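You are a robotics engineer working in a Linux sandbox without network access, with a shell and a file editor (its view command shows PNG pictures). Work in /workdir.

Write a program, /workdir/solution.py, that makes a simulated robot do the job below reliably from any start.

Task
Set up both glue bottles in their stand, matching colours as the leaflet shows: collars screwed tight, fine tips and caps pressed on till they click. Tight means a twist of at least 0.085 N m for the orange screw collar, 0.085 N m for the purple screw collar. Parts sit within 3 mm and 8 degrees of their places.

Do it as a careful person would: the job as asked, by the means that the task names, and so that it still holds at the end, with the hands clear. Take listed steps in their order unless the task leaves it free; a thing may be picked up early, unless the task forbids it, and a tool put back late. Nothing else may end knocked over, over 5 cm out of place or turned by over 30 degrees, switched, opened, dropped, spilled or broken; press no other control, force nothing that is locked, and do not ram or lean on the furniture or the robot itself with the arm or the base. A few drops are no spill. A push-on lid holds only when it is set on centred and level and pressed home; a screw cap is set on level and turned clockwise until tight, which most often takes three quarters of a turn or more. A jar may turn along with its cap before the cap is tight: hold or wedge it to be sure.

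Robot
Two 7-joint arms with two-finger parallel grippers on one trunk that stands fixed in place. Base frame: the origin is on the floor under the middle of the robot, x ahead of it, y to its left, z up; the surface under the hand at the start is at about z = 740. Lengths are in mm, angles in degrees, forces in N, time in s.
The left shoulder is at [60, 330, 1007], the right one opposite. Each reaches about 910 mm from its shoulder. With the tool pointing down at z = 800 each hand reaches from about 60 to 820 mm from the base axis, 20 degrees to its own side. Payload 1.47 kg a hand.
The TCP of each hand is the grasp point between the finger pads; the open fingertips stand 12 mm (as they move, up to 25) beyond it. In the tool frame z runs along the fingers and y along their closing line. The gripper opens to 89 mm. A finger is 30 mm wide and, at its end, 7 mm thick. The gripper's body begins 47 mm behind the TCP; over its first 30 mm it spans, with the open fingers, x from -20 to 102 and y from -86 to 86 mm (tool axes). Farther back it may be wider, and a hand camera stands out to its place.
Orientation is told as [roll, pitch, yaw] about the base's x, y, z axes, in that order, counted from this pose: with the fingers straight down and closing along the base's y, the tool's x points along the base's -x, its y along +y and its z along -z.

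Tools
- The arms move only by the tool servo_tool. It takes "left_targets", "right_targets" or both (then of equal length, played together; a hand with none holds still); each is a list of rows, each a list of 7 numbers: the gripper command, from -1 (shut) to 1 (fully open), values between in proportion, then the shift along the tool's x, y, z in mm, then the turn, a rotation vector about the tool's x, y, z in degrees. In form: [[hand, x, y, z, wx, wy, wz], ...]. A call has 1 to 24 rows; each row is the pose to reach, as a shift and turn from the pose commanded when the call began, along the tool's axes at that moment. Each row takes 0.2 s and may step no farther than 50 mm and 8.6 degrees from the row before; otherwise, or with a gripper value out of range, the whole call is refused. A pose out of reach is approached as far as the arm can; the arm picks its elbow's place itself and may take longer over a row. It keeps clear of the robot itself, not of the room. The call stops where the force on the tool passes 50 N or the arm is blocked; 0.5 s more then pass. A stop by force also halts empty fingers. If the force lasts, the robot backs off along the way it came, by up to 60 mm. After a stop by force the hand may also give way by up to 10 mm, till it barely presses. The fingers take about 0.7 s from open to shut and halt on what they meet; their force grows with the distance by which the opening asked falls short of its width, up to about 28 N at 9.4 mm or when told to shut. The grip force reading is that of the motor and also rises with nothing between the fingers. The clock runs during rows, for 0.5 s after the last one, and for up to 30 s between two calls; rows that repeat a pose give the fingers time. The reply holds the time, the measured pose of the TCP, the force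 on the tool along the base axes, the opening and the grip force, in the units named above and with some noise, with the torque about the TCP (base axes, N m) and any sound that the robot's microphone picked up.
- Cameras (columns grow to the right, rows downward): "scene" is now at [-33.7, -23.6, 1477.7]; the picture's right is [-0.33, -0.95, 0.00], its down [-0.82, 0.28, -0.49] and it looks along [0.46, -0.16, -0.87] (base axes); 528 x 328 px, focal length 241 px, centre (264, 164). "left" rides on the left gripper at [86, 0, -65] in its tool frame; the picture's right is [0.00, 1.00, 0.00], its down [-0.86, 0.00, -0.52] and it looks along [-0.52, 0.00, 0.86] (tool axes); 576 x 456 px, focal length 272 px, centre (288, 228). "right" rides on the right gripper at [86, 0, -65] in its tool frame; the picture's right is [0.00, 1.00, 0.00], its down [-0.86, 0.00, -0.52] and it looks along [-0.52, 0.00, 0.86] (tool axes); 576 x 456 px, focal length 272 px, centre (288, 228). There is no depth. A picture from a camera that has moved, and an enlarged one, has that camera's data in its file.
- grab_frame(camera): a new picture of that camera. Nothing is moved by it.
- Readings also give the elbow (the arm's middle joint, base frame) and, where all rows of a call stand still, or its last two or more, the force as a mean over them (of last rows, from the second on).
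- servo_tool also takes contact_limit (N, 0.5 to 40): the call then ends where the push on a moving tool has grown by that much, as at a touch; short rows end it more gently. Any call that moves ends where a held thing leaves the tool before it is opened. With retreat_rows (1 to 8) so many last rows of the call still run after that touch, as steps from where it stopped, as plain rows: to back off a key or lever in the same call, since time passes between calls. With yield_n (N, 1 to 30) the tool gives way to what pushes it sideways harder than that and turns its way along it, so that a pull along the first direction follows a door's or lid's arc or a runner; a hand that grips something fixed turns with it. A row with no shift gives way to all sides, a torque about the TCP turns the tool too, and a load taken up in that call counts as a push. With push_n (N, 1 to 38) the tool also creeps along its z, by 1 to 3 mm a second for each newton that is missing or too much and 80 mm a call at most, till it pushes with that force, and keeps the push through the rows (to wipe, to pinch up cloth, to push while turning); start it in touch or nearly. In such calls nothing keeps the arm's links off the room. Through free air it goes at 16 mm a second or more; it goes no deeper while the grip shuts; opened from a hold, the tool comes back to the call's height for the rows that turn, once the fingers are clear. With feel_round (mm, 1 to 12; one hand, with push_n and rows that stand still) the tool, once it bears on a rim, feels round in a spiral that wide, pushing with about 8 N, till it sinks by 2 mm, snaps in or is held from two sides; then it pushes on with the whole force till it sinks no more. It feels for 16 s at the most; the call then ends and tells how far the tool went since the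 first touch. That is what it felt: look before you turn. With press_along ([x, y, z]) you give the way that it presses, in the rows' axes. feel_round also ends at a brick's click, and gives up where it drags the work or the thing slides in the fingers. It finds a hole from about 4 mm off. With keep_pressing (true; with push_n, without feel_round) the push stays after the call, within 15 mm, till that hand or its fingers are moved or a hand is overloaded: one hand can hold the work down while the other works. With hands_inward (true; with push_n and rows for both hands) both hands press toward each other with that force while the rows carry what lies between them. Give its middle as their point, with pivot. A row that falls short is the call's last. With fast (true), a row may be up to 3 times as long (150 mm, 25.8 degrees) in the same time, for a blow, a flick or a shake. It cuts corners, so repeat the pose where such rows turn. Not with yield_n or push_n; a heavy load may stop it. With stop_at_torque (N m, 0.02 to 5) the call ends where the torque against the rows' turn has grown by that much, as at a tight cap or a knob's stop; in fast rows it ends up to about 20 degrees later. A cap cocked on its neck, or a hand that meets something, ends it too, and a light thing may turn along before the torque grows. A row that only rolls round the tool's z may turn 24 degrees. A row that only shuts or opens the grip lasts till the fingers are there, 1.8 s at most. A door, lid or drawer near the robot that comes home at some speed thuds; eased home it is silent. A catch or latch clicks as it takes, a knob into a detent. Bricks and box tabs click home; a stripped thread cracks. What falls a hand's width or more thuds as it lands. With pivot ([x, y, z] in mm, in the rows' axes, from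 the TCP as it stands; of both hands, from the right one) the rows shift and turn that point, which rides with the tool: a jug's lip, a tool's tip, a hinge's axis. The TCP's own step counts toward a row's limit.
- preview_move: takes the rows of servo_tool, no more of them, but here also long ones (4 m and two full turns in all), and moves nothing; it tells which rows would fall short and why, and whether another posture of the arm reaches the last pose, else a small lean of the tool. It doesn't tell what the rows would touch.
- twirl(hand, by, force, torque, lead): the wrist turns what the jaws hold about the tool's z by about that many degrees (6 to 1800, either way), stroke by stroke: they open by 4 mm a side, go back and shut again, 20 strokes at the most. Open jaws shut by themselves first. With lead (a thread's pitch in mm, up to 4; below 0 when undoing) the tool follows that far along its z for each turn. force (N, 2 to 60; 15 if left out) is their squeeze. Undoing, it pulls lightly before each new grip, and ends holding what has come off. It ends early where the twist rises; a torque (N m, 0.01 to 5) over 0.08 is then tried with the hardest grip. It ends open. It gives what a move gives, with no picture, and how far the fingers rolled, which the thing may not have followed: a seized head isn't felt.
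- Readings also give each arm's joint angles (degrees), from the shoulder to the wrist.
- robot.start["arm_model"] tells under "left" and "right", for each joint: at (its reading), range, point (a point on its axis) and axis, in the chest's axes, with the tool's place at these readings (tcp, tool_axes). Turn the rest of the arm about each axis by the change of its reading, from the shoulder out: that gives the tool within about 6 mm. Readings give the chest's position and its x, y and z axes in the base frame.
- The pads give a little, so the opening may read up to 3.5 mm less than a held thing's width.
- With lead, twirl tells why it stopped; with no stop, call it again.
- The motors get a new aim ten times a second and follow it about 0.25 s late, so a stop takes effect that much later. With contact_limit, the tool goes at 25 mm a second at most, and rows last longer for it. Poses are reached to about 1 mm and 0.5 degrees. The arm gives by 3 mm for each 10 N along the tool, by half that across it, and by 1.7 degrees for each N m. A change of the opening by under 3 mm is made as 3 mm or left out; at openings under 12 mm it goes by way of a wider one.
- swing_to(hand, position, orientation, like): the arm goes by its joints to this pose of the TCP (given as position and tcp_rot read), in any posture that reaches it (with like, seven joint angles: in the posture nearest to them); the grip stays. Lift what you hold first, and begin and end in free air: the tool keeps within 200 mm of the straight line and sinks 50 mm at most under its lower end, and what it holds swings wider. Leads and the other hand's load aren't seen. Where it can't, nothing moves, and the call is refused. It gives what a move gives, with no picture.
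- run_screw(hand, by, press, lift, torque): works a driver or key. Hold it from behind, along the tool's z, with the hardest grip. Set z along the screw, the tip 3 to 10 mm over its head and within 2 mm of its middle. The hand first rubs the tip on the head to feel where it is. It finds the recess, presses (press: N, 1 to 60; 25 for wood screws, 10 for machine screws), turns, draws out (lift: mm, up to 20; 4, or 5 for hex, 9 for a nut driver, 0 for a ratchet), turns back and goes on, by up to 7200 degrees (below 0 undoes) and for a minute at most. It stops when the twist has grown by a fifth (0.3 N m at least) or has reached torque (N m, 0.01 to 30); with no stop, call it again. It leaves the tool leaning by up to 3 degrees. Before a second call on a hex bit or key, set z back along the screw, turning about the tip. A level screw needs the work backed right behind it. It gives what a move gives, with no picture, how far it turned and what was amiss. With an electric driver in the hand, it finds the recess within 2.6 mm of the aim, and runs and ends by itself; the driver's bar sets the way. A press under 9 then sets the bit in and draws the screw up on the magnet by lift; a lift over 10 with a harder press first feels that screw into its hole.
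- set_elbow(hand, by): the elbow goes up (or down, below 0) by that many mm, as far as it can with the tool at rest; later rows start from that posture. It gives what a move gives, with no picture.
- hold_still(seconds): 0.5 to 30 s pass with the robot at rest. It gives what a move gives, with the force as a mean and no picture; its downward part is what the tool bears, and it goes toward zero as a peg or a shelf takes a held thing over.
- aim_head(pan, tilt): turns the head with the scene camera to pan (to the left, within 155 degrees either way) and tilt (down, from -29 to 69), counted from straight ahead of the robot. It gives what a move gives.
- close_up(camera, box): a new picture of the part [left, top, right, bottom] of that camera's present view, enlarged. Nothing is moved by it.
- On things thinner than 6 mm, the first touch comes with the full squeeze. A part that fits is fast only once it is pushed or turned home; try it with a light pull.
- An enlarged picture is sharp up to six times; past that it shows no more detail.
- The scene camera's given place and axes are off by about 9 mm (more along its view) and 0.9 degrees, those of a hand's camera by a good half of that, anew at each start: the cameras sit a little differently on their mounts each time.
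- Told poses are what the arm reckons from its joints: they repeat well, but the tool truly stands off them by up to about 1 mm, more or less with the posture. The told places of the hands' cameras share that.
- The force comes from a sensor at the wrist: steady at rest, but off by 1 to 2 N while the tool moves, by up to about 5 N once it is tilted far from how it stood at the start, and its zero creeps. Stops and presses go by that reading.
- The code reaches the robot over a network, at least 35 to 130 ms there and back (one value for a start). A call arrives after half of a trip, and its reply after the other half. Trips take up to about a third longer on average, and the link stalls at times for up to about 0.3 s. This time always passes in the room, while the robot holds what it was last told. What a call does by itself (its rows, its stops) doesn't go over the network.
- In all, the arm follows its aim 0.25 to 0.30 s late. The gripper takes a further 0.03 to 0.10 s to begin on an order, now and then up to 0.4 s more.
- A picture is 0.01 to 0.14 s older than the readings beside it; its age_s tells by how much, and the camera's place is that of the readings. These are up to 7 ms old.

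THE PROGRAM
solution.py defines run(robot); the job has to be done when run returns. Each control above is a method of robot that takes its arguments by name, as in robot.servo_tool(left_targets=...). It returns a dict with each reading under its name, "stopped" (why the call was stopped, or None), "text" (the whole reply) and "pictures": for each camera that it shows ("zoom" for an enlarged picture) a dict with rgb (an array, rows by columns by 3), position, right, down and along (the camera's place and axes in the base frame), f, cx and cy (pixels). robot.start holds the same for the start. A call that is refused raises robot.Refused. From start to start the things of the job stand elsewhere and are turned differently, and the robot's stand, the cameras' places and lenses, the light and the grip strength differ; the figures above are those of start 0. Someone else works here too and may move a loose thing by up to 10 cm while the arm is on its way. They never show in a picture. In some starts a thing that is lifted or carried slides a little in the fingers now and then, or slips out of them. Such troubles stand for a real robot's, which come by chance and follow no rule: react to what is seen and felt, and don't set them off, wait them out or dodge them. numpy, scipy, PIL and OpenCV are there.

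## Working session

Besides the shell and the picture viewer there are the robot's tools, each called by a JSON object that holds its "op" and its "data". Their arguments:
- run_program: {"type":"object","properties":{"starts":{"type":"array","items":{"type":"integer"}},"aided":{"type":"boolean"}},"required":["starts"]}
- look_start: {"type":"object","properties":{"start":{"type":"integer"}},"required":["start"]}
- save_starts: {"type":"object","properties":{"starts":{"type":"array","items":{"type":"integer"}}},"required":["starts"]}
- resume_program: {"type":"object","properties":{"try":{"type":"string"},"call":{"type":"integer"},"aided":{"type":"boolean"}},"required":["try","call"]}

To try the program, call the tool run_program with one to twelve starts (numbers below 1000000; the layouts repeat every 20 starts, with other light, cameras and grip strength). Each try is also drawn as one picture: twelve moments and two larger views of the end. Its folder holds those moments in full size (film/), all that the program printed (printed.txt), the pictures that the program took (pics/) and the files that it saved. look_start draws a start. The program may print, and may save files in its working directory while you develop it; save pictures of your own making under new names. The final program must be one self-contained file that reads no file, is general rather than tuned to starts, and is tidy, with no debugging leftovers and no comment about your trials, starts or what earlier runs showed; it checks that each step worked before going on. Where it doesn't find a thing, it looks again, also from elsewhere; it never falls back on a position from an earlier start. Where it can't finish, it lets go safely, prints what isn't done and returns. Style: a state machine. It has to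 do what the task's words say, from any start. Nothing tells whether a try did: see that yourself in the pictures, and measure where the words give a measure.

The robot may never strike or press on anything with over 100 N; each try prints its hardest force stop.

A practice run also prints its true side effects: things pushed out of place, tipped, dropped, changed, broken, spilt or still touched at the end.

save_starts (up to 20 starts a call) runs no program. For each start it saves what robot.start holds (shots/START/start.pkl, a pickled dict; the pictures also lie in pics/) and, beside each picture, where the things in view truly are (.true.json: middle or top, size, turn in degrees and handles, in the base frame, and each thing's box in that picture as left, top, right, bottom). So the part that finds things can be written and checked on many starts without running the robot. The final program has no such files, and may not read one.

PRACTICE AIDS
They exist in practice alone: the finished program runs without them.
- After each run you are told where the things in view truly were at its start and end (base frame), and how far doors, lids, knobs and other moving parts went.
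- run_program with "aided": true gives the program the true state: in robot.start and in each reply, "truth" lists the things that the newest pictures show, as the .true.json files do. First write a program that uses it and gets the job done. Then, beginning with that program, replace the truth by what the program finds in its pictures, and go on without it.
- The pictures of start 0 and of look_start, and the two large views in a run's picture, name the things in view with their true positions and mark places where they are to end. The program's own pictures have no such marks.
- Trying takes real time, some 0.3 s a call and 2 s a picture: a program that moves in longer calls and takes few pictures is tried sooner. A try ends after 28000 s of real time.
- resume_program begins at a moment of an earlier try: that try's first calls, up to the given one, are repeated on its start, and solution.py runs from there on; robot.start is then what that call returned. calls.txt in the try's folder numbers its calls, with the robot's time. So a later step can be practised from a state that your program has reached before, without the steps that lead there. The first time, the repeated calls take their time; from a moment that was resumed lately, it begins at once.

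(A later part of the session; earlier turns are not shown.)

```bash
cd /workdir && cat src/a_base.py src/b_view.py
```

```text
"""Set up two glue bottles: stand them in their sockets, screw the collars tight, press tips and caps on.

Lengths are in mm, angles in degrees, forces in N and torques in N m.  A part's frame has its origin in
the middle of its mouth (a bottle's: of its base) and its z along its axis, upward once it is fitted.
"""
import itertools
import re
from contextlib import suppress
from dataclasses import dataclass, replace
from enum import Enum, auto
from functools import cached_property, lru_cache

import cv2
import numpy as np
from scipy.linalg import block_diag
from scipy.optimize import least_squares
from scipy.spatial.transform import Rotation

UP = np.array([0.0, 0.0, 1.0])
TABLE = 740.0
COLOURS = ("orange", "purple")
KINDS = ("bottle", "collar", "tip", "cap")


class Trouble(Exception):
    """A step did not work; the state machine recovers and tries it again."""


# ---------------------------------------------------------------------------------------------- geometry

def turn(*vector):
    """The rotation matrix of a rotation vector."""
    return cv2.Rodrigues(np.radians(np.array(vector, float)))[0]


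def turn_of(matrix):
    """The rotation vector of a rotation matrix."""
    return Rotation.from_matrix(matrix).as_rotvec(degrees=True)


def unit(vector):
    vector = np.asarray(vector, float)
    return vector / np.maximum(np.linalg.norm(vector, axis=-1, keepdims=True), 1e-9)


def wrap(angle, period=360.0):
    return (angle + period / 2) % period - period / 2


def heading(vector):
    return np.degrees(np.arctan2(vector[1], vector[0]))


def level(angle):
    """The level unit vector with this heading."""
    return np.array([np.cos(np.radians(angle)), np.sin(np.radians(angle)), 0.0])


def angle_between(a, b):
    return np.degrees(np.arccos(np.clip(unit(a) @ unit(b), -1, 1)))


def axes(z, y):
    """A rotation matrix with this z axis and its y axis as near to y as can be."""
    z = unit(z)
    x = unit(np.cross(y, z))
    return np.column_stack([x, np.cross(z, x), z])


def tool_down(camera_heading, lean=0.0):
    """Fingers down, the camera toward this heading; a lean above 0 swings the fingers away from that side."""
    return axes(-UP, level(camera_heading - 90)) @ turn(0, -lean, 0)


@dataclass(frozen=True)
class Pose:
    p: np.ndarray
    R: np.ndarray

    def __call__(self, points):
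        return np.asarray(points, float) @ self.R.T + self.p

    def __matmul__(self, other):
        return Pose(self(other.p), self.R @ other.R)

    @property
    def inverse(self):
        return Pose(-self.R.T @ self.p, self.R.T)

    @property
    def axis(self):
        return self.R[:, 2]

    @property
    def tilt(self):
        return angle_between(self.axis, UP)

    def moved(self, shift):
        return Pose(self.p + shift, self.R)

    def advanced(self, distance):
        return self.moved(distance * self.axis)

    def turned(self, vector, about):
        rotation = turn(*vector)
        return Pose(about + rotation @ (self.p - about), rotation @ self.R)


class Boxes:
    """Boxes along the axes of one frame, each given as its lowest and its highest corner."""

    def __init__(self, corners):
        self.low, self.high = np.sort(np.array(corners, float), axis=1).transpose(1, 0, 2)

    def distance(self, points, limit=40.0):
        """How near the nearest of the points comes to a box, up to a limit."""
        near = ((points > self.low.min(axis=0) - limit) & (points < self.high.max(axis=0) + limit)).all(axis=1)
        outside = np.maximum(np.maximum(self.low - points[near, None], points[near, None] - self.high), 0)
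        return float(np.sqrt(np.einsum("ijk,ijk->ij", outside, outside).min(initial=limit ** 2)))

    def cut(self, eye, points):
        """Which of the lines from the eye to these points pass through a box."""
        way = (points - eye)[:, None]
        way = np.where(abs(way) < 1e-9, 1e-9, way)
        a, b = (self.low - eye) / way, (self.high - eye) / way
        enter, leave = np.minimum(a, b).max(axis=2), np.maximum(a, b).min(axis=2)
        return ((enter < leave) & (enter < 1) & (leave > 0)).any(axis=1)

    @cached_property
    def points(self):
        """Points along the edges of the boxes."""
        edges = [np.linspace(corner, np.where(np.arange(3) == along, high, corner), int((high - low)[along] / 12) + 2)
                 for low, high in zip(self.low, self.high) for corner in itertools.product(*zip(low, high))
                 for along in range(3) if corner[along] == low[along]]
        return np.unique(np.concatenate(edges), axis=0)


def separation(first, second):
    """The distance between two bodies, each a pose with its boxes."""
    relative = first[0].inverse @ second[0]
    return min(first[1].distance(relative(second[1].points)), second[1].distance(relative.inverse(first[1].points)))


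def in_sight(eye, points, bodies):
    """Which of the points none of the bodies hides from the eye."""
    hidden = np.zeros(len(points), bool)
    for pose, boxes in bodies:
        hidden |= boxes.cut(pose.inverse(eye), pose.inverse(points))
    return ~hidden


# ------------------------------------------------------------------------------------------ the grippers

TOOL_ZERO = np.diag([-1.0, 1.0, -1.0])
CAMERA = Pose(np.array([86.3, 0.0, -65.2]), axes([-0.5173, 0, 0.8558], [-0.8558, 0, -0.5173]))
CAMERA_DIP = 58.85
FULL_OPENING = 89.0
FINGER_HALF_WIDTH = 15.5
PAD_SETBACK = 1.5


def finger_reach(gap):
    """How far the fingertips stand beyond the TCP."""
    return float(np.interp(gap, [25, 40, 60, 89], [25, 24, 21, 12]))


@lru_cache(None)
def gripper_boxes(gap, fingers_only=False):
    inner, end, wide = gap / 2, finger_reach(gap), FINGER_HALF_WIDTH
    links = np.interp(gap, [0, 28, 56, 89], [52, 65, 77, 87])
    finger = [((-wide, inner, end - 47), (wide, inner + 7, end)),
              ((-10, inner + 7, end - 47), (10, inner + 14, end - 10))]
    body = [((-22, -52, -80), (22, 52, -47)), ((-56, -52, -190), (40, 52, -80))]
    if not fingers_only:
        finger += [((-14, inner, -80), (14, (inner + 14 + links) / 2, end - 42)),
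                   ((-9, inner, -90), (9, links, end - 56))]
        body += [((40, -20, -125), (113, 20, -60)), ((-45, -45, -330), (45, 45, -190))]
    return Boxes(finger + [np.multiply(box, (1, -1, 1)) for box in finger] + body)


class Arm:
    """The joints of one arm."""

    def __init__(self, model, chest):
        self.home = np.array(model["at"], float)
        self.limits = np.array(model["range"], float)
        self.limits[[3, 5], 0] = 20, 0      # elbow and wrist stay bent the same way
        self.points = chest(model["point"])
        self.axes = unit(np.array(model["axis"]) @ chest.R.T)
        self.tool = chest @ Pose(np.array(model["tcp"], float), np.array(model["tool_axes"], float).T)

    def forward(self, joints):
        """The tool's pose, and where each joint's axis lies."""
        p, R, points, directions = np.zeros(3), np.eye(3), [], []
        for point, axis, change in zip(self.points, self.axes, joints - self.home):
            points.append(p + R @ point)
            directions.append(R @ axis)
            R = R @ turn(*axis * change)
            p = points[-1] - R @ point
        return Pose(p, R) @ self.tool, np.array(points), np.array(directions)

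    def stretch(self, point):
        return float(np.linalg.norm((point - self.points[0])[:2]))

    def bearing(self, point):
        return heading(point - self.points[0])

    def solve(self, goal, near=None):
        """Joint angles that reach the pose, or None: near given ones, else with the elbow up and clear of all limits."""
        free, margins = [0, 1, 3, 4, 5, 6], np.array([12, 12, 12, 6, 12, 12, 12]) * (near is None)
        if near is None:
            near = np.array([self.bearing(goal.p) * np.sign(self.axes[0, 2]), 0, 0, 115, 0, 65, 0])
            pose, _, directions = self.forward(near)
            near[6] = wrap(heading(goal.R[:, 1]) - heading(pose.R[:, 1])) * np.sign(directions[6, 2])
        joints = np.array(near, float)
        for _ in range(30):
            pose, points, directions = self.forward(joints)
            error = np.r_[goal.p - pose.p, 200 * np.radians(turn_of(goal.R @ pose.R.T))]
            if np.linalg.norm(error) < 0.3:
                joints = wrap(joints)
                inside = (joints > self.limits[:, 0] + margins) & (joints < self.limits[:, 1] - margins)
                return joints if inside.all() else None
            jacobian = np.c_[np.cross(directions, pose.p - points), 200 * directions].T[:, free]
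            step = np.degrees(np.linalg.solve(jacobian.T @ jacobian + 25 * np.eye(6), jacobian.T @ error))
            joints[free] += step * min(1, 20 / abs(step).max())
        return None


class Link:
    """Calls to the robot, its latest readings and the clicks that it has heard."""

    def __init__(self, robot):
        self.robot = robot
        self.readings = dict(robot.start)
        self.clicks = 0

    def __call__(self, control, **arguments):
        try:
            reply = getattr(self.robot, control)(**arguments)
        except self.robot.Refused as refusal:
            raise Trouble(f"{control} was refused: {refusal}") from refusal
        self.readings.update(reply)
        self.clicks += re.search(r"heard:.*(snap|click)", reply["text"]) is not None
        return reply


class Hand:
    """One arm with its gripper and camera.  Poses are in the frame that both hands share."""

    def __init__(self, link, name):
        start = link.readings
        chest = Pose(np.array(start["chest position"], float), np.array(start["chest axes"], float).T)
        self.link, self.name, self.side = link, name, 1 if name == "left" else -1
        self.arm = Arm(start["arm_model"][name], chest)
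        self.mount = CAMERA
        self.offset = np.zeros(3)
        self.wood_tint = 0.3
        self.opening = self.gap
        self.other = None
        self.load = None    # the part that it carries
        self.hold = None    # that part's pose in the tool's frame

    def reading(self, name):
        return np.array(self.link.readings[f"{self.name}_{name}"], float)

    @property
    def pose(self):
        rotation = Rotation.from_euler("xyz", self.reading("tcp_rot"), degrees=True).as_matrix()
        return Pose(self.reading("position") - self.offset, rotation @ TOOL_ZERO)

    @property
    def gap(self):
        return float(self.reading("finger_gap"))

    @property
    def has_dropped(self):
        return self.load is not None and self.gap < 3

    @property
    def joints(self):
        return self.reading("joint angles")

    @property
    def push(self):
        return float(self.reading("ft_force")[2])

    @property
    def twist(self):
        return float(self.reading("torque")[2])

    def bodies(self, pose, opening=None):
        """The gripper and its load with the tool at this pose."""
        gripper = pose, gripper_boxes(round(opening or self.gap))
        return [gripper, (pose @ self.hold, self.load.shape.body.box)] if self.load else [gripper]

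    def servo(self, rows, **options):
        """Run rows of shift and turn along the tool's axes."""
        command = float(np.clip(2 * self.opening / FULL_OPENING - 1, -1, 1))
        targets = [[command, *map(float, row)] for row in rows]
        return self.link("servo_tool", **{f"{self.name}_targets": targets}, **options)

    def grip(self, opening):
        self.opening = opening
        return self.servo([np.zeros(6)])

    def step_to(self, goal):
        """The row that leads from the present pose to the goal."""
        relative = self.pose.inverse @ goal
        return np.r_[relative.p, turn_of(relative.R)]

    def line(self, goal, pace=35.0, **options):
        """Go straight to the goal by at most pace a row; tells whether something stopped the move."""
        while True:
            way = self.step_to(goal)
            count = int(max(np.ceil(np.linalg.norm(way[:3]) / pace), np.ceil(np.linalg.norm(way[3:]) / 8), 1))
            reply = self.servo([way * (i + 1) / count for i in range(min(count, 24))], **options)
            if reply["stopped"] or count <= 24:
                return bool(reply["stopped"])
            if np.linalg.norm(self.step_to(goal)) > 0.95 * np.linalg.norm(way):
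                raise Trouble(f"the {self.name} arm does not get on")

    def settle(self, goal, within=0.4):
        """Land exactly on the goal: a small hop gets the joints over their friction."""
        for _ in range(4):
            way = self.step_to(goal)
            if np.linalg.norm(way[:2]) < within and abs(way[2]) < 2 * within and np.linalg.norm(way[3:]) < 0.8:
                break
            self.servo([way - [0, 0, 3, 0, 0, 0], way])

    def swing(self, goal, joints):
        """Go to the goal by the joints; tells whether something stopped the move."""
        orientation = Rotation.from_matrix(goal.R @ TOOL_ZERO).as_euler("xyz", degrees=True)
        return bool(self.link("swing_to", hand=self.name, position=(goal.p + self.offset).tolist(),
                              orientation=orientation.tolist(), like=joints.tolist())["stopped"])


# ------------------------------------------------------------------------------------------------ pictures

class View:
    """A picture from a hand's camera, with the places of both grippers at that moment."""

    def __init__(self, hand, picture):
        self.hand = hand
        self.rgb = cv2.GaussianBlur(np.asarray(picture["rgb"], np.float32), (0, 0), 0.8)
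        self.size = np.array(self.rgb.shape[1::-1])
        self.f, self.centre = float(picture["f"]), np.array([picture["cx"], picture["cy"]], float) - 0.5
        facing = np.array([picture["right"], picture["down"], picture["along"]], float).T
        self.tool = Pose(hand.reading("position"), Rotation.from_matrix(facing @ CAMERA.R.T).as_matrix())
        self.blinds = [(each.pose, gripper_boxes(round(each.gap), each is hand)) for each in (hand, hand.other)]

    @property
    def camera(self):
        return self.tool.moved(-self.hand.offset) @ self.hand.mount

    def project(self, points, camera=None):
        seen = (camera or self.camera).inverse(points)
        return self.f * seen[..., :2] / np.maximum(seen[..., 2:], 1) + self.centre

    def rays(self, pixels):
        slopes = (np.asarray(pixels, float) - self.centre) / self.f
        return unit(np.concatenate([slopes, np.ones_like(slopes[..., :1])], axis=-1) @ self.camera.R.T)

    def at_height(self, pixels, height):
        """Where the rays through these pixels meet a level plane."""
        eye, rays = self.camera.p, self.rays(pixels)
        return eye + rays * (height - eye[2]) / np.minimum(rays[..., 2:], -0.05)

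    def scale(self, point):
        """Pixels to a mm at this point."""
        return self.f / max(self.camera.inverse(point)[2], 1)

    def frames(self, points, border=3):
        pixels = self.project(points)
        return ((pixels > border) & (pixels < self.size - 1 - border)).all(axis=-1)

    def shows(self, points, blinds=()):
        """Which of the points lie in the picture and are hidden by no gripper and none of the blinds."""
        return self.frames(points) & in_sight(self.camera.p, points, [*self.blinds, *blinds])

    @cached_property
    def tints(self):
        """How orange and how purple each pixel is, whatever its brightness."""
        red, green, blue = cv2.split(np.log(self.rgb + 12))
        return {"orange": red - np.maximum(green, blue), "purple": np.minimum(blue - green, red - green + 0.25)}

    def coloured(self, colour):
        return self.tints[colour] > (self.hand.wood_tint + 0.08 if colour == "orange" else 0.2)


def sample(image, pixels, outside=None):
    """The image at a two-dimensional array of pixel places."""
    border = dict(borderMode=cv2.BORDER_REPLICATE) if outside is None else dict(borderValue=outside)
    return cv2.remap(image, np.asarray(pixels, np.float32), None, cv2.INTER_LINEAR, **border)


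def find_edges(image, pixels, normals, reach):
    """How far out along each normal the image falls most steeply (a colour image: changes), and by how much."""
    steps = np.arange(-np.ceil(reach) - 1, np.ceil(reach) + 2)
    lines = pixels[:, None] + steps[:, None] * normals[:, None]
    profile = sum(sample(image, lines + aside * (normals[:, None, ::-1] * [1, -1])) for aside in (-1.5, 0, 1.5)) / 3
    fall = profile[:, :-2] - profile[:, 2:]
    if fall.ndim == 3:
        fall = np.linalg.norm(fall, axis=2)
    rows, best = np.arange(len(fall)), np.clip(fall.argmax(axis=1), 1, fall.shape[1] - 2)
    before, peak, after = fall[rows, best - 1], fall[rows, best], fall[rows, best + 1]
    nudge = np.clip((before - after) / np.minimum(2 * (before - 2 * peak + after), -1e-9), -1, 1)
    return steps[best + 1] + nudge, peak


def grid(low, high, pitch):
    """The points of a level grid, as rows along x."""
    return np.stack(np.meshgrid(np.arange(low[0], high[0], pitch), np.arange(low[1], high[1], pitch), [0.0]),
                    axis=-1)[:, :, 0]
```

```bash
cd /workdir && cat src/c_stand.py src/d_leaflet.py src/e_parts.py
```

```text
# ---------------------------------------------------------------------- the stand, and camera calibration

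STAND_HEIGHT = 37.0
SOCKETS = {"orange": np.array([0, 40.0, 0]), "purple": np.array([0, -40.0, 0])}
RING_CORNER_CENTRE = np.array([4.0, 12.5])
RING_CORNER_RADIUS = 14.3
RING_WIDTH = 3.7


def ring_distance(points):
    """How far level points lie outside the outer edge of a ring round the origin."""
    beyond = abs(points[..., :2]) - RING_CORNER_CENTRE
    return np.linalg.norm(np.maximum(beyond, 0), axis=-1) + np.minimum(beyond.max(axis=-1), 0) - RING_CORNER_RADIUS


def ring_outline():
    """Points of a ring's outer edge, and the edge's direction there."""
    normals = np.array([level(angle) for angle in np.arange(7.5, 360, 15)])
    corners = np.sign(normals) * [*RING_CORNER_CENTRE, 0] + RING_CORNER_RADIUS * normals
    sides = [(level(angle) * (reach + RING_CORNER_RADIUS) + level(angle + 90) * along, level(angle))
             for angle, reach, half in zip((0, 90, 180, 270), [*RING_CORNER_CENTRE] * 2, [*RING_CORNER_CENTRE[::-1]] * 2)
             for along in np.linspace(-half, half, int(half / 1.3))]
    points, normals = np.r_[corners, [s[0] for s in sides]], np.r_[normals, [s[1] for s in sides]]
    return points, np.cross(UP, normals)


def spot_stand(view, around, radius, turns):
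    """The best match of the pair of rings at the height of a point: its strength and the stand's pose."""
    pitch = max(1.0, 1.2 / view.scale(around)) if radius < 100 else 2.0
    ground = grid(around - radius - 70, around + radius + 70, pitch) + around[2] * UP
    pixels = view.project(ground)
    maps = {colour: sample(view.tints[colour], pixels, 0.0) for colour in COLOURS}
    patch = grid((-34, -34), (34.1, 34.1), pitch)
    patch -= patch.mean(axis=(0, 1))
    best = (-1.0, None)
    for angle in turns:
        rotation = turn(0, 0, angle)
        outside = ring_distance(patch @ rotation)
        ring, rim = abs(outside + RING_WIDTH / 2) < RING_WIDTH / 2, abs(outside - 3.5) < 2
        kernel = (ring / ring.sum() - rim / rim.sum()).astype(np.float32)
        matches = []
        for colour in COLOURS:
            shift = np.c_[np.eye(2), -(rotation @ SOCKETS[colour])[:2] / pitch]
            match = cv2.filter2D(maps[colour], -1, kernel)
            matches.append(np.maximum(cv2.warpAffine(match, shift, match.shape[::-1]), 0))
        match = np.sqrt(matches[0] * matches[1]) * matches[1]
        row, column = np.unravel_index(match.argmax(), match.shape)
        if match[row, column] > best[0]:
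            best = (float(match[row, column]), Pose(ground[row, column], rotation))
    return best


def find_stand(views, table):
    """The pose of the middle of the stand's top on which several views agree, or None."""
    around = np.array([480, 0, table + STAND_HEIGHT])
    spotted = [spot_stand(view, around, 330, range(0, 360, 10)) for view in views]
    groups = [[(strength, other) for strength, other in spotted if strength > 0.02
               and np.linalg.norm(other.p - pose.p) < 35 and other.R[:, 1] @ pose.R[:, 1] > 0.95]
              for _, pose in spotted]
    group = max(groups, key=lambda members: sum(strength for strength, _ in members))
    if len(group) < 2:
        return None
    across = np.mean([pose.R[:, 1] for _, pose in group], axis=0)
    return Pose(np.mean([pose.p for _, pose in group], axis=0), axes(UP, across))


class Calibration:
    """Fits the cameras' mounts, the offset between the arms and the stand's pose to views of the rings."""

    SPREAD = np.array([30, 30, 0.7, 10] + [8, 8, 8, 1, 1, 1, 0.6, 0.6, 0.6] * 2)
    PRIOR_WEIGHT = 40

    def __init__(self, hands, views, stand):
        self.hands, self.views, self.guess = hands, views, stand
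        points, tangents = ring_outline()
        self.points = np.concatenate([points + SOCKETS[colour] for colour in COLOURS])
        self.tangents = np.tile(tangents, (2, 1))
        self.colours = np.repeat(COLOURS, len(points))
        self.values = np.zeros(len(self.SPREAD))

    def apply(self, values):
        for hand, own in zip(self.hands, values[4:].reshape(2, 9)):
            hand.mount = Pose(CAMERA.p + own[:3], turn(*own[3:6]) @ CAMERA.R)
            hand.offset = own[6:]
        return Pose(self.guess.p + values[:3], turn(0, 0, values[3]) @ self.guess.R)

    def outline(self, view, stand):
        pixels = view.project(stand(self.points))
        tangents = unit(view.project(stand(self.points + 0.1 * self.tangents)) - pixels)
        return pixels, tangents[:, ::-1] * [-1, 1]

    def solve(self, sightings, tolerance):
        """Sightings hold a view, which points it shows, where it shows them and the edge's normals there."""
        def misses(values):
            stand = self.apply(values)
            return np.concatenate([((view.project(stand(self.points[shown])) - pixels[shown]) * normals[shown]).sum(axis=1)
                                   / view.scale(stand.p) for view, shown, pixels, normals in sightings]
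                                  + [np.tile(tolerance * values / self.SPREAD, self.PRIOR_WEIGHT)])
        result = least_squares(misses, self.values, loss="soft_l1", f_scale=tolerance, x_scale=self.SPREAD, max_nfev=12)
        self.values = result.x
        return self.apply(self.values), float(np.median(abs(result.fun[:-len(self.SPREAD) * self.PRIOR_WEIGHT])))

    def run(self):
        """The stand's pose, and the median miss of the rings' edges."""
        stand = self.apply(self.values)
        turns = heading(stand.R[:, 0]) + np.arange(-8, 9, 2)
        sightings = []
        for view in self.views:
            strength, apparent = spot_stand(view, stand.p, 30, turns)
            if strength > 0.02:
                sightings.append((view, view.shows(apparent(self.points)), *self.outline(view, apparent)))
        stand, miss = self.solve(sightings, 1.0)
        for reach, fine in ((3, False), (2, False), (1.2, True), (0.9, True)):
            sightings = []
            for view in self.views:
                pixels, normals = self.outline(view, stand)
                span = max(reach * view.scale(stand.p), 2)
                orange, purple = (find_edges(view.rgb if fine else view.tints[colour], pixels, normals, span)[0]
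                                  for colour in COLOURS)
                found = pixels + np.where(self.colours == "orange", orange, purple)[:, None] * normals
                sightings.append((view, view.shows(stand(self.points)), found, normals))
            stand, miss = self.solve(sightings, reach / 5)
        self.measure_wood(stand)
        return stand, miss

    def measure_wood(self, stand):
        """How orange the bare top of the stand looks to each camera."""
        points = stand(grid((-20, -8), (21, 9), 4.0))
        for hand in self.hands:
            hand.wood_tint = float(np.median([sample(view.tints["orange"], view.project(points))
                                              for view in self.views if view.hand is hand]))


# --------------------------------------------------------------------------------------------- the leaflet

def triangulate(first, first_pixels, second, second_pixels):
    """Where pairs of rays come nearest to each other, and how near."""
    a, b = first.rays(first_pixels), second.rays(second_pixels)
    base, cross = second.camera.p - first.camera.p, np.cross(a, b)
    square = np.maximum((cross ** 2).sum(axis=-1, keepdims=True), 1e-9)
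    on_a = first.camera.p + a * (np.cross(base, b) * cross).sum(axis=-1, keepdims=True) / square
    on_b = second.camera.p + b * (np.cross(base, a) * cross).sum(axis=-1, keepdims=True) / square
    return (on_a + on_b) / 2, np.linalg.norm(on_a - on_b, axis=-1)


def stereo_points(first, second):
    """The places of the features that two views share."""
    finder = cv2.SIFT_create(contrastThreshold=0.02)
    (keys, marks), (other_keys, other_marks) = (
        finder.detectAndCompute(cv2.cvtColor(view.rgb, cv2.COLOR_RGB2GRAY).astype(np.uint8), None)
        for view in (first, second))
    if len(keys) < 2 or len(other_keys) < 2:
        return np.zeros((0, 3))
    pairs = np.array([(keys[best.queryIdx].pt, other_keys[best.trainIdx].pt)
                      for best, second_best in cv2.BFMatcher().knnMatch(marks, other_marks, k=2)
                      if best.distance < 0.8 * second_best.distance]).reshape(-1, 2, 2)
    points, miss = triangulate(first, pairs[:, 0], second, pairs[:, 1])
    return points[miss < 3]


def find_leaflet(points, stand, table):
    """The printed face: origin in the middle of its foot, z up its slope, x out toward the robot; or None."""
    points = points[(points[:, 2] > table + 25) & (points[:, 0] > stand.p[0] + 100)
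                    & (np.linalg.norm((points - stand.p)[:, :2], axis=1) < 520)]
    if len(points) < 25:
        return None
    trios = points[np.random.default_rng(0).integers(len(points), size=(300, 3))]
    normals = unit(np.cross(trios[:, 1] - trios[:, 0], trios[:, 2] - trios[:, 0]))
    near = (abs(normals @ points.T - (normals * trios[:, 0]).sum(axis=1)[:, None]) < 5) & (abs(normals[:, :1]) > 0.5)
    face = points[near[near.sum(axis=1).argmax()]]
    if len(face) < 25:
        return None
    middle = face.mean(axis=0)
    normal = np.linalg.svd(face - middle, full_matrices=False)[2][2]
    normal *= -np.sign(normal[0])
    rotation = axes(UP - normal[2] * normal, np.cross(UP, normal))
    across = np.percentile((face - middle) @ rotation[:, 1], [1, 99]).mean()
    return Pose(middle + rotation @ [0, across, (table - middle[2]) / rotation[2, 2]], rotation)


# ----------------------------------------------------------------------------------------------- the parts

class Surface:
    """A stack of rings, each given by its height and its radius, or its half widths along x and y."""

    SIDES = 32

    def __init__(self, *profile):
        angles = (np.arange(self.SIDES) + 0.5) * 2 * np.pi / self.SIDES
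        circle = np.c_[np.cos(angles), np.sin(angles)]
        oval = np.sign(circle) * abs(circle) ** 0.78
        rings = np.array([np.c_[size * (oval if len(size) == 2 else circle), np.full(self.SIDES, height)]
                          for height, *size in profile])
        beside = np.roll(rings, -1, axis=1)
        self.faces = np.stack([rings[:-1], beside[:-1], beside[1:], rings[1:]], axis=2).reshape(-1, 4, 3)
        self.normals = np.cross(self.faces[:, 2] - self.faces[:, 0], self.faces[:, 3] - self.faces[:, 1])
        numbers = np.pad(np.arange(len(self.faces)).reshape(-1, self.SIDES), ((1, 1), (0, 0)), constant_values=-1)
        starts = np.r_[rings, rings[:-1]].reshape(-1, 3)
        ways = np.r_[beside, rings[1:]].reshape(-1, 3) - starts
        sides = np.c_[np.r_[numbers[1:], np.roll(numbers[1:-1], 1, axis=1)].ravel(),
                      np.r_[numbers[:-1], numbers[1:-1]].ravel()]
        counts = np.ceil(np.linalg.norm(ways, axis=1) / 1.5).astype(int)
        shares = np.concatenate([(np.arange(count) + 0.5) / count for count in counts if count])
        edge = np.repeat(np.arange(len(starts)), counts)
        self.points = starts[edge] + shares[:, None] * ways[edge]
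        self.tangents, self.sides = unit(ways[edge]), sides[edge]
        self.rings, self.top = rings, rings[-1, 0, 2]
        self.box = Boxes([(rings.min(axis=(0, 1)), rings.max(axis=(0, 1)))])
        self.middle = (self.box.low[0] + self.box.high[0]) / 2

    def widths(self, heights, direction):
        return np.interp(heights, self.rings[:, 0, 2], 2 * (self.rings[:, :, :2] @ unit(direction[:2])).max(axis=1))

    def facing(self, view, pose):
        return ((pose.inverse(view.camera.p) - self.faces[:, 0]) * self.normals).sum(axis=1) > 0

    def mask(self, view, pose):
        """The pixels that the surface covers."""
        mask = np.zeros(view.size[::-1], np.uint8)
        corners = view.project(pose(self.faces[self.facing(view, pose)]))
        for face in np.round(16 * np.clip(corners, -2000, 3000)).astype(np.int32):
            cv2.fillConvexPoly(mask, face, 1, shift=4)
        return mask

    def outline(self, view, pose, blinds=(), covered=0):
        """The outline that is neither hidden nor on covered pixels: points of the part, pixels, outward normals."""
        lit = np.r_[self.facing(view, pose), False][self.sides].astype(int)
        sense = lit[:, 0] - lit[:, 1]
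        points, tangents = self.points[sense != 0], (self.tangents * sense[:, None])[sense != 0]
        pixels = view.project(pose(points))
        along = view.project(pose(points + 0.1 * tangents)) - pixels
        normals = unit(along)[:, ::-1] * [-1, 1]
        keep = view.shows(pose(points), blinds) & (np.linalg.norm(along, axis=1) > 0.02 * view.scale(pose.p))
        if keep.any():
            keep &= sample(self.mask(view, pose) | covered, [pixels + 2.5 * normals])[0] == 0
        return points[keep], pixels[keep], normals[keep]


@dataclass(frozen=True)
class Shape:
    """A kind of part.  Heights are along its axis, from its mouth."""
    body: Surface
    paint: Surface      # the share of the body that has the part's colour
    side_edge: float    # the height up to which a hand covers it that grips it from the side
    end_depth: float    # the height down to which a hand covers it that grips it along its axis
    seat: float         # the height at which it ends on the part below
    entry: float        # how far above its seat it first meets that part
    home: float         # how near to its seat it must look
    most_skew: float    # how far off the fingers' direction it may be held while it is fitted
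    rests: tuple        # the tilts, each with a turn about its axis, in which it may come to rest
    round: bool = True


def round_surfaces(*profile, needle=()):
    return [Surface((0, 0.0), *rings, (rings[-1][0], 0.0)) for rings in ([*profile, *needle], profile)]


SHAPES = {
    "bottle": Shape(Surface((0, 0.0), (0, 11.5, 20), (3, 12.7, 21.25), (55, 12.7, 21.25), (60, 11.3, 18),
                            (63.5, 8.5, 11.5), (64.5, 7.1), (77, 7.1), (77, 0.0)),
                    Surface((7.9, 12.7, 21.25), (52.7, 12.7, 21.25)),
                    side_edge=30, end_depth=37, seat=-22, entry=22, home=2, most_skew=12,
                    rests=((0, 0), (90, 0), (90, 90)), round=False),
    "collar": Shape(*round_surfaces((0, 12.4), (14.9, 12.4), (16, 11.4), (16, 3.15), (22.8, 3.15), (24, 2.3)),
                    side_edge=5.5, end_depth=3, seat=64.7, entry=13, home=1.5, most_skew=10,
                    rests=((0, 0), (90, 0), (139, 0))),
    "tip": Shape(*round_surfaces((0, 6.75), (9.6, 6.75), (10, 6.4), (10, 4.6), (17, 4.6), (21, 2.05),
                                 needle=[(21, 0.6), (37, 0.6)]),
                 side_edge=7.5, end_depth=11, seat=15.7, entry=8.3, home=2, most_skew=7, rests=((0, 0), (90, 0))),
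    "cap": Shape(*round_surfaces((0, 7.5), (12, 7.5), (13, 7.0), (31.5, 7.0), (33, 6.0)),
                 side_edge=9, end_depth=12.8, seat=10.2, entry=27, home=2, most_skew=7,
                 rests=((0, 0), (90, 0), (180, 0))),
}


@dataclass(frozen=True)
class Sighting:
    """A part as fitted to pictures; support is the share of its outline that they bear out."""
    kind: str
    pose: Pose
    support: float
    miss: float

    @property
    def merit(self):
        return self.support - self.miss


def edge_equations(view, colour, outline, pose, middle, span, fine):
    """For each outline point: how a shift and a turn move it, how far off its edge is, and whether it has one."""
    points, pixels, normals = outline
    scale, tint = view.scale(middle), view.tints[colour]
    offsets = find_edges(view.rgb if fine else tint, pixels, normals, max(span * scale, 2))[0]
    inside, outside = sample(tint, [pixels + (offsets + way * (1.5 + 0.7 * scale))[:, None] * normals for way in (-1, 1)])
    outward = unit(view.rays(pixels + normals) - view.rays(pixels))
    rows = np.c_[outward, np.radians(np.cross(pose(points) - middle, outward))]
    return rows, offsets / scale, inside - outside > 0.08, np.full(len(points), 1 / scale)


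def fit(kind, colour, views, guess, blinds=(), beside=(), reach=4.0, shift=20.0, tilt=30.0, frame=np.eye(3)):
    """Lay a part's outline on the edges in the views.

    Edges are sought within reach of the guess, which may be off by shift and tilt (along and about the frame's
    axes).  Beside lists the surfaces and poses of other things of the same colour.  Each view may slip a little.
    """
    paint, pose = SHAPES[kind].paint, guess
    covers = [sum(surface.mask(view, place) for surface, place in beside) for view in views]
    slips = np.zeros((len(views), 2))
    prior = block_diag(frame / np.square(shift) @ frame.T, frame / np.square(tilt) @ frame.T, np.eye(slips.size) / 0.3 ** 2)
    for stage, span in enumerate([reach, reach, reach * 0.7, reach / 2, max(reach / 3, 1.2), 1.0, 0.8, 0.8]):
        middle, equations = pose(paint.middle), []
        for view, covered, slip, own in zip(views, covers, slips, np.eye(len(views))):
            points, pixels, normals = paint.outline(view, pose, blinds, covered)
            if len(points) > 3:
                outline = points, pixels + view.scale(middle) * slip, normals
                rows, *rest = edge_equations(view, colour, outline, pose, middle, span, stage > 4)
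                equations.append((np.c_[rows, np.kron(own, normals)], *rest))
        if not equations:
            return Sighting(kind, guess, 0.0, np.inf)
        rows, misses, real, grain = map(np.concatenate, zip(*equations))
        so_far = np.r_[middle - guess(paint.middle), turn_of(pose.R @ guess.R.T), slips.ravel()]
        step = np.zeros(len(prior))
        for _ in range(4):
            weighted = rows.T * real / (8 * ((span / 4 + 0.3 * grain) ** 2 + (misses - rows @ step) ** 2))
            step = np.linalg.solve(weighted @ rows + prior, weighted @ misses - prior @ so_far)
        pose = pose.turned(step[3:6], middle).moved(step[:3])
        slips += step[6:].reshape(-1, 2)
    misses = abs(misses - rows @ step)
    support = (real & (misses < 0.4 + 0.6 * grain)).sum() / max(len(misses), 25)
    return Sighting(kind, pose, float(support), float(np.minimum(misses, 0.6).mean()))


def resting_rotations(kind):
    """The ways in which a part may stand or lie, near enough for a fit to start from."""
    shape = SHAPES[kind]
    return [turn(0, 0, angle) @ turn(0, tilt, 0) @ turn(0, 0, spin) for tilt, spin in shape.rests
            for angle in range(0, 360 if tilt % 180 else 1 if shape.round else 180, 30)]


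def neck_end(bottle, views, blinds):
    """A bottle's label looks alike both ways up: choose the way that fits the edges of its white ends."""
    shape = SHAPES["bottle"]

    def contrast(pose):
        falls = [np.zeros(1)]
        for view in views:
            points, pixels, normals = shape.body.outline(view, pose, blinds)
            white = abs(points[:, 2] - shape.paint.middle[2]) > 26
            if white.any():
                falls.append(find_edges(np.log(view.rgb + 25), pixels[white], normals[white], 2)[1])
        return np.minimum(np.concatenate(falls), 0.1).mean()

    ways = [bottle, bottle @ Pose(2 * shape.paint.middle, turn(0, 180, 0))]
    return max(ways, key=(lambda pose: pose.axis[2]) if abs(bottle.axis[2]) > 0.6 else contrast)


def unexplained(view, colour, known):
    """The pixels of this colour that none of the known surfaces accounts for."""
    mask = cv2.morphologyEx(view.coloured(colour).astype(np.uint8), cv2.MORPH_CLOSE, np.ones((3, 3)))
    for surface, pose in known:
        rim = 3 + 2 * int(min(1.5 * view.scale(pose.p), 8))
        if view.frames(pose.p, -200):
            mask &= 1 - cv2.dilate(surface.mask(view, pose), np.ones((rim, rim)))
    return mask


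def blobs(mask, least_area):
    """The patches of a mask, each as a mask, the largest first."""
    count, labels, stats, _ = cv2.connectedComponentsWithStats(cv2.morphologyEx(mask, cv2.MORPH_CLOSE, np.ones((5, 5))))
    areas = stats[:, cv2.CC_STAT_AREA]
    return [(labels == label).astype(np.uint8) for label in np.argsort(-areas) if label and areas[label] > least_area]


def centroid(mask):
    moments = cv2.moments(mask)
    return np.array([moments["m10"], moments["m01"]]) / max(moments["m00"], 1)


def recognise(colour, blob, views, ground, blinds, beside):
    """The part, resting on the ground, that best explains a blob of the first view and all the views' edges."""
    view, middle, guesses = views[0], centroid(blob), []
    for kind, shape in SHAPES.items():
        for rotation in resting_rotations(kind):
            rise = -((shape.body.points - shape.paint.middle) @ rotation[2]).min()
            height = ground(view.at_height(middle, TABLE + rise)) + rise
            pose = Pose(view.at_height(middle, height) - rotation @ shape.paint.middle, rotation)
            off = centroid(shape.paint.mask(view, pose))
            pose = pose.moved(view.at_height(middle, height) - view.at_height(off, height))
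            mask = shape.paint.mask(view, pose)
            guesses.append((cv2.countNonZero(mask & blob) / max(cv2.countNonZero(mask | blob), 1), kind, pose))
    guesses.sort(key=lambda guess: -guess[0])
    best = max((fit(kind, colour, views, pose, blinds, beside, reach=6) for _, kind, pose in guesses[:16]),
               key=lambda sighting: sighting.merit)
    return replace(best, pose=neck_end(best.pose, views, blinds)) if best.kind == "bottle" else best


def coloured_spots(colour, views, low, high, blinds, known):
    """The places between two corners on which the views agree that something new has this colour, the surest first."""
    pitch = 3.0
    ground = grid(low, high, pitch)
    heights = np.arange(low[2], high[2], 6.0)
    space = np.concatenate([ground + height * UP for height in heights])
    votes = np.array([sample(unexplained(view, colour, known), view.project(space), 0) for view in views]) > 0
    likely = votes.sum(axis=0) >= 2
    shown = np.array([view.shows(space[likely], blinds) for view in views])
    count = (votes[:, likely] & shown).sum(axis=0)
    score = np.zeros(likely.shape, np.float32)
    score[likely] = (count >= 2) * (count / (shown.sum(axis=0) + 0.5)) ** 3
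    score = score.reshape(len(heights), *ground.shape[:2])
    total, moment = (cv2.GaussianBlur(np.tensordot(weights, score, 1), (0, 0), 5 / pitch)
                     for weights in (np.ones(len(heights)), heights))
    peaks = (total == cv2.dilate(total, np.ones((11, 11)))) & (total > 0.08)
    spots = ground[peaks] + np.outer(moment[peaks] / total[peaks], UP)
    return spots[np.argsort(-total[peaks])]
```

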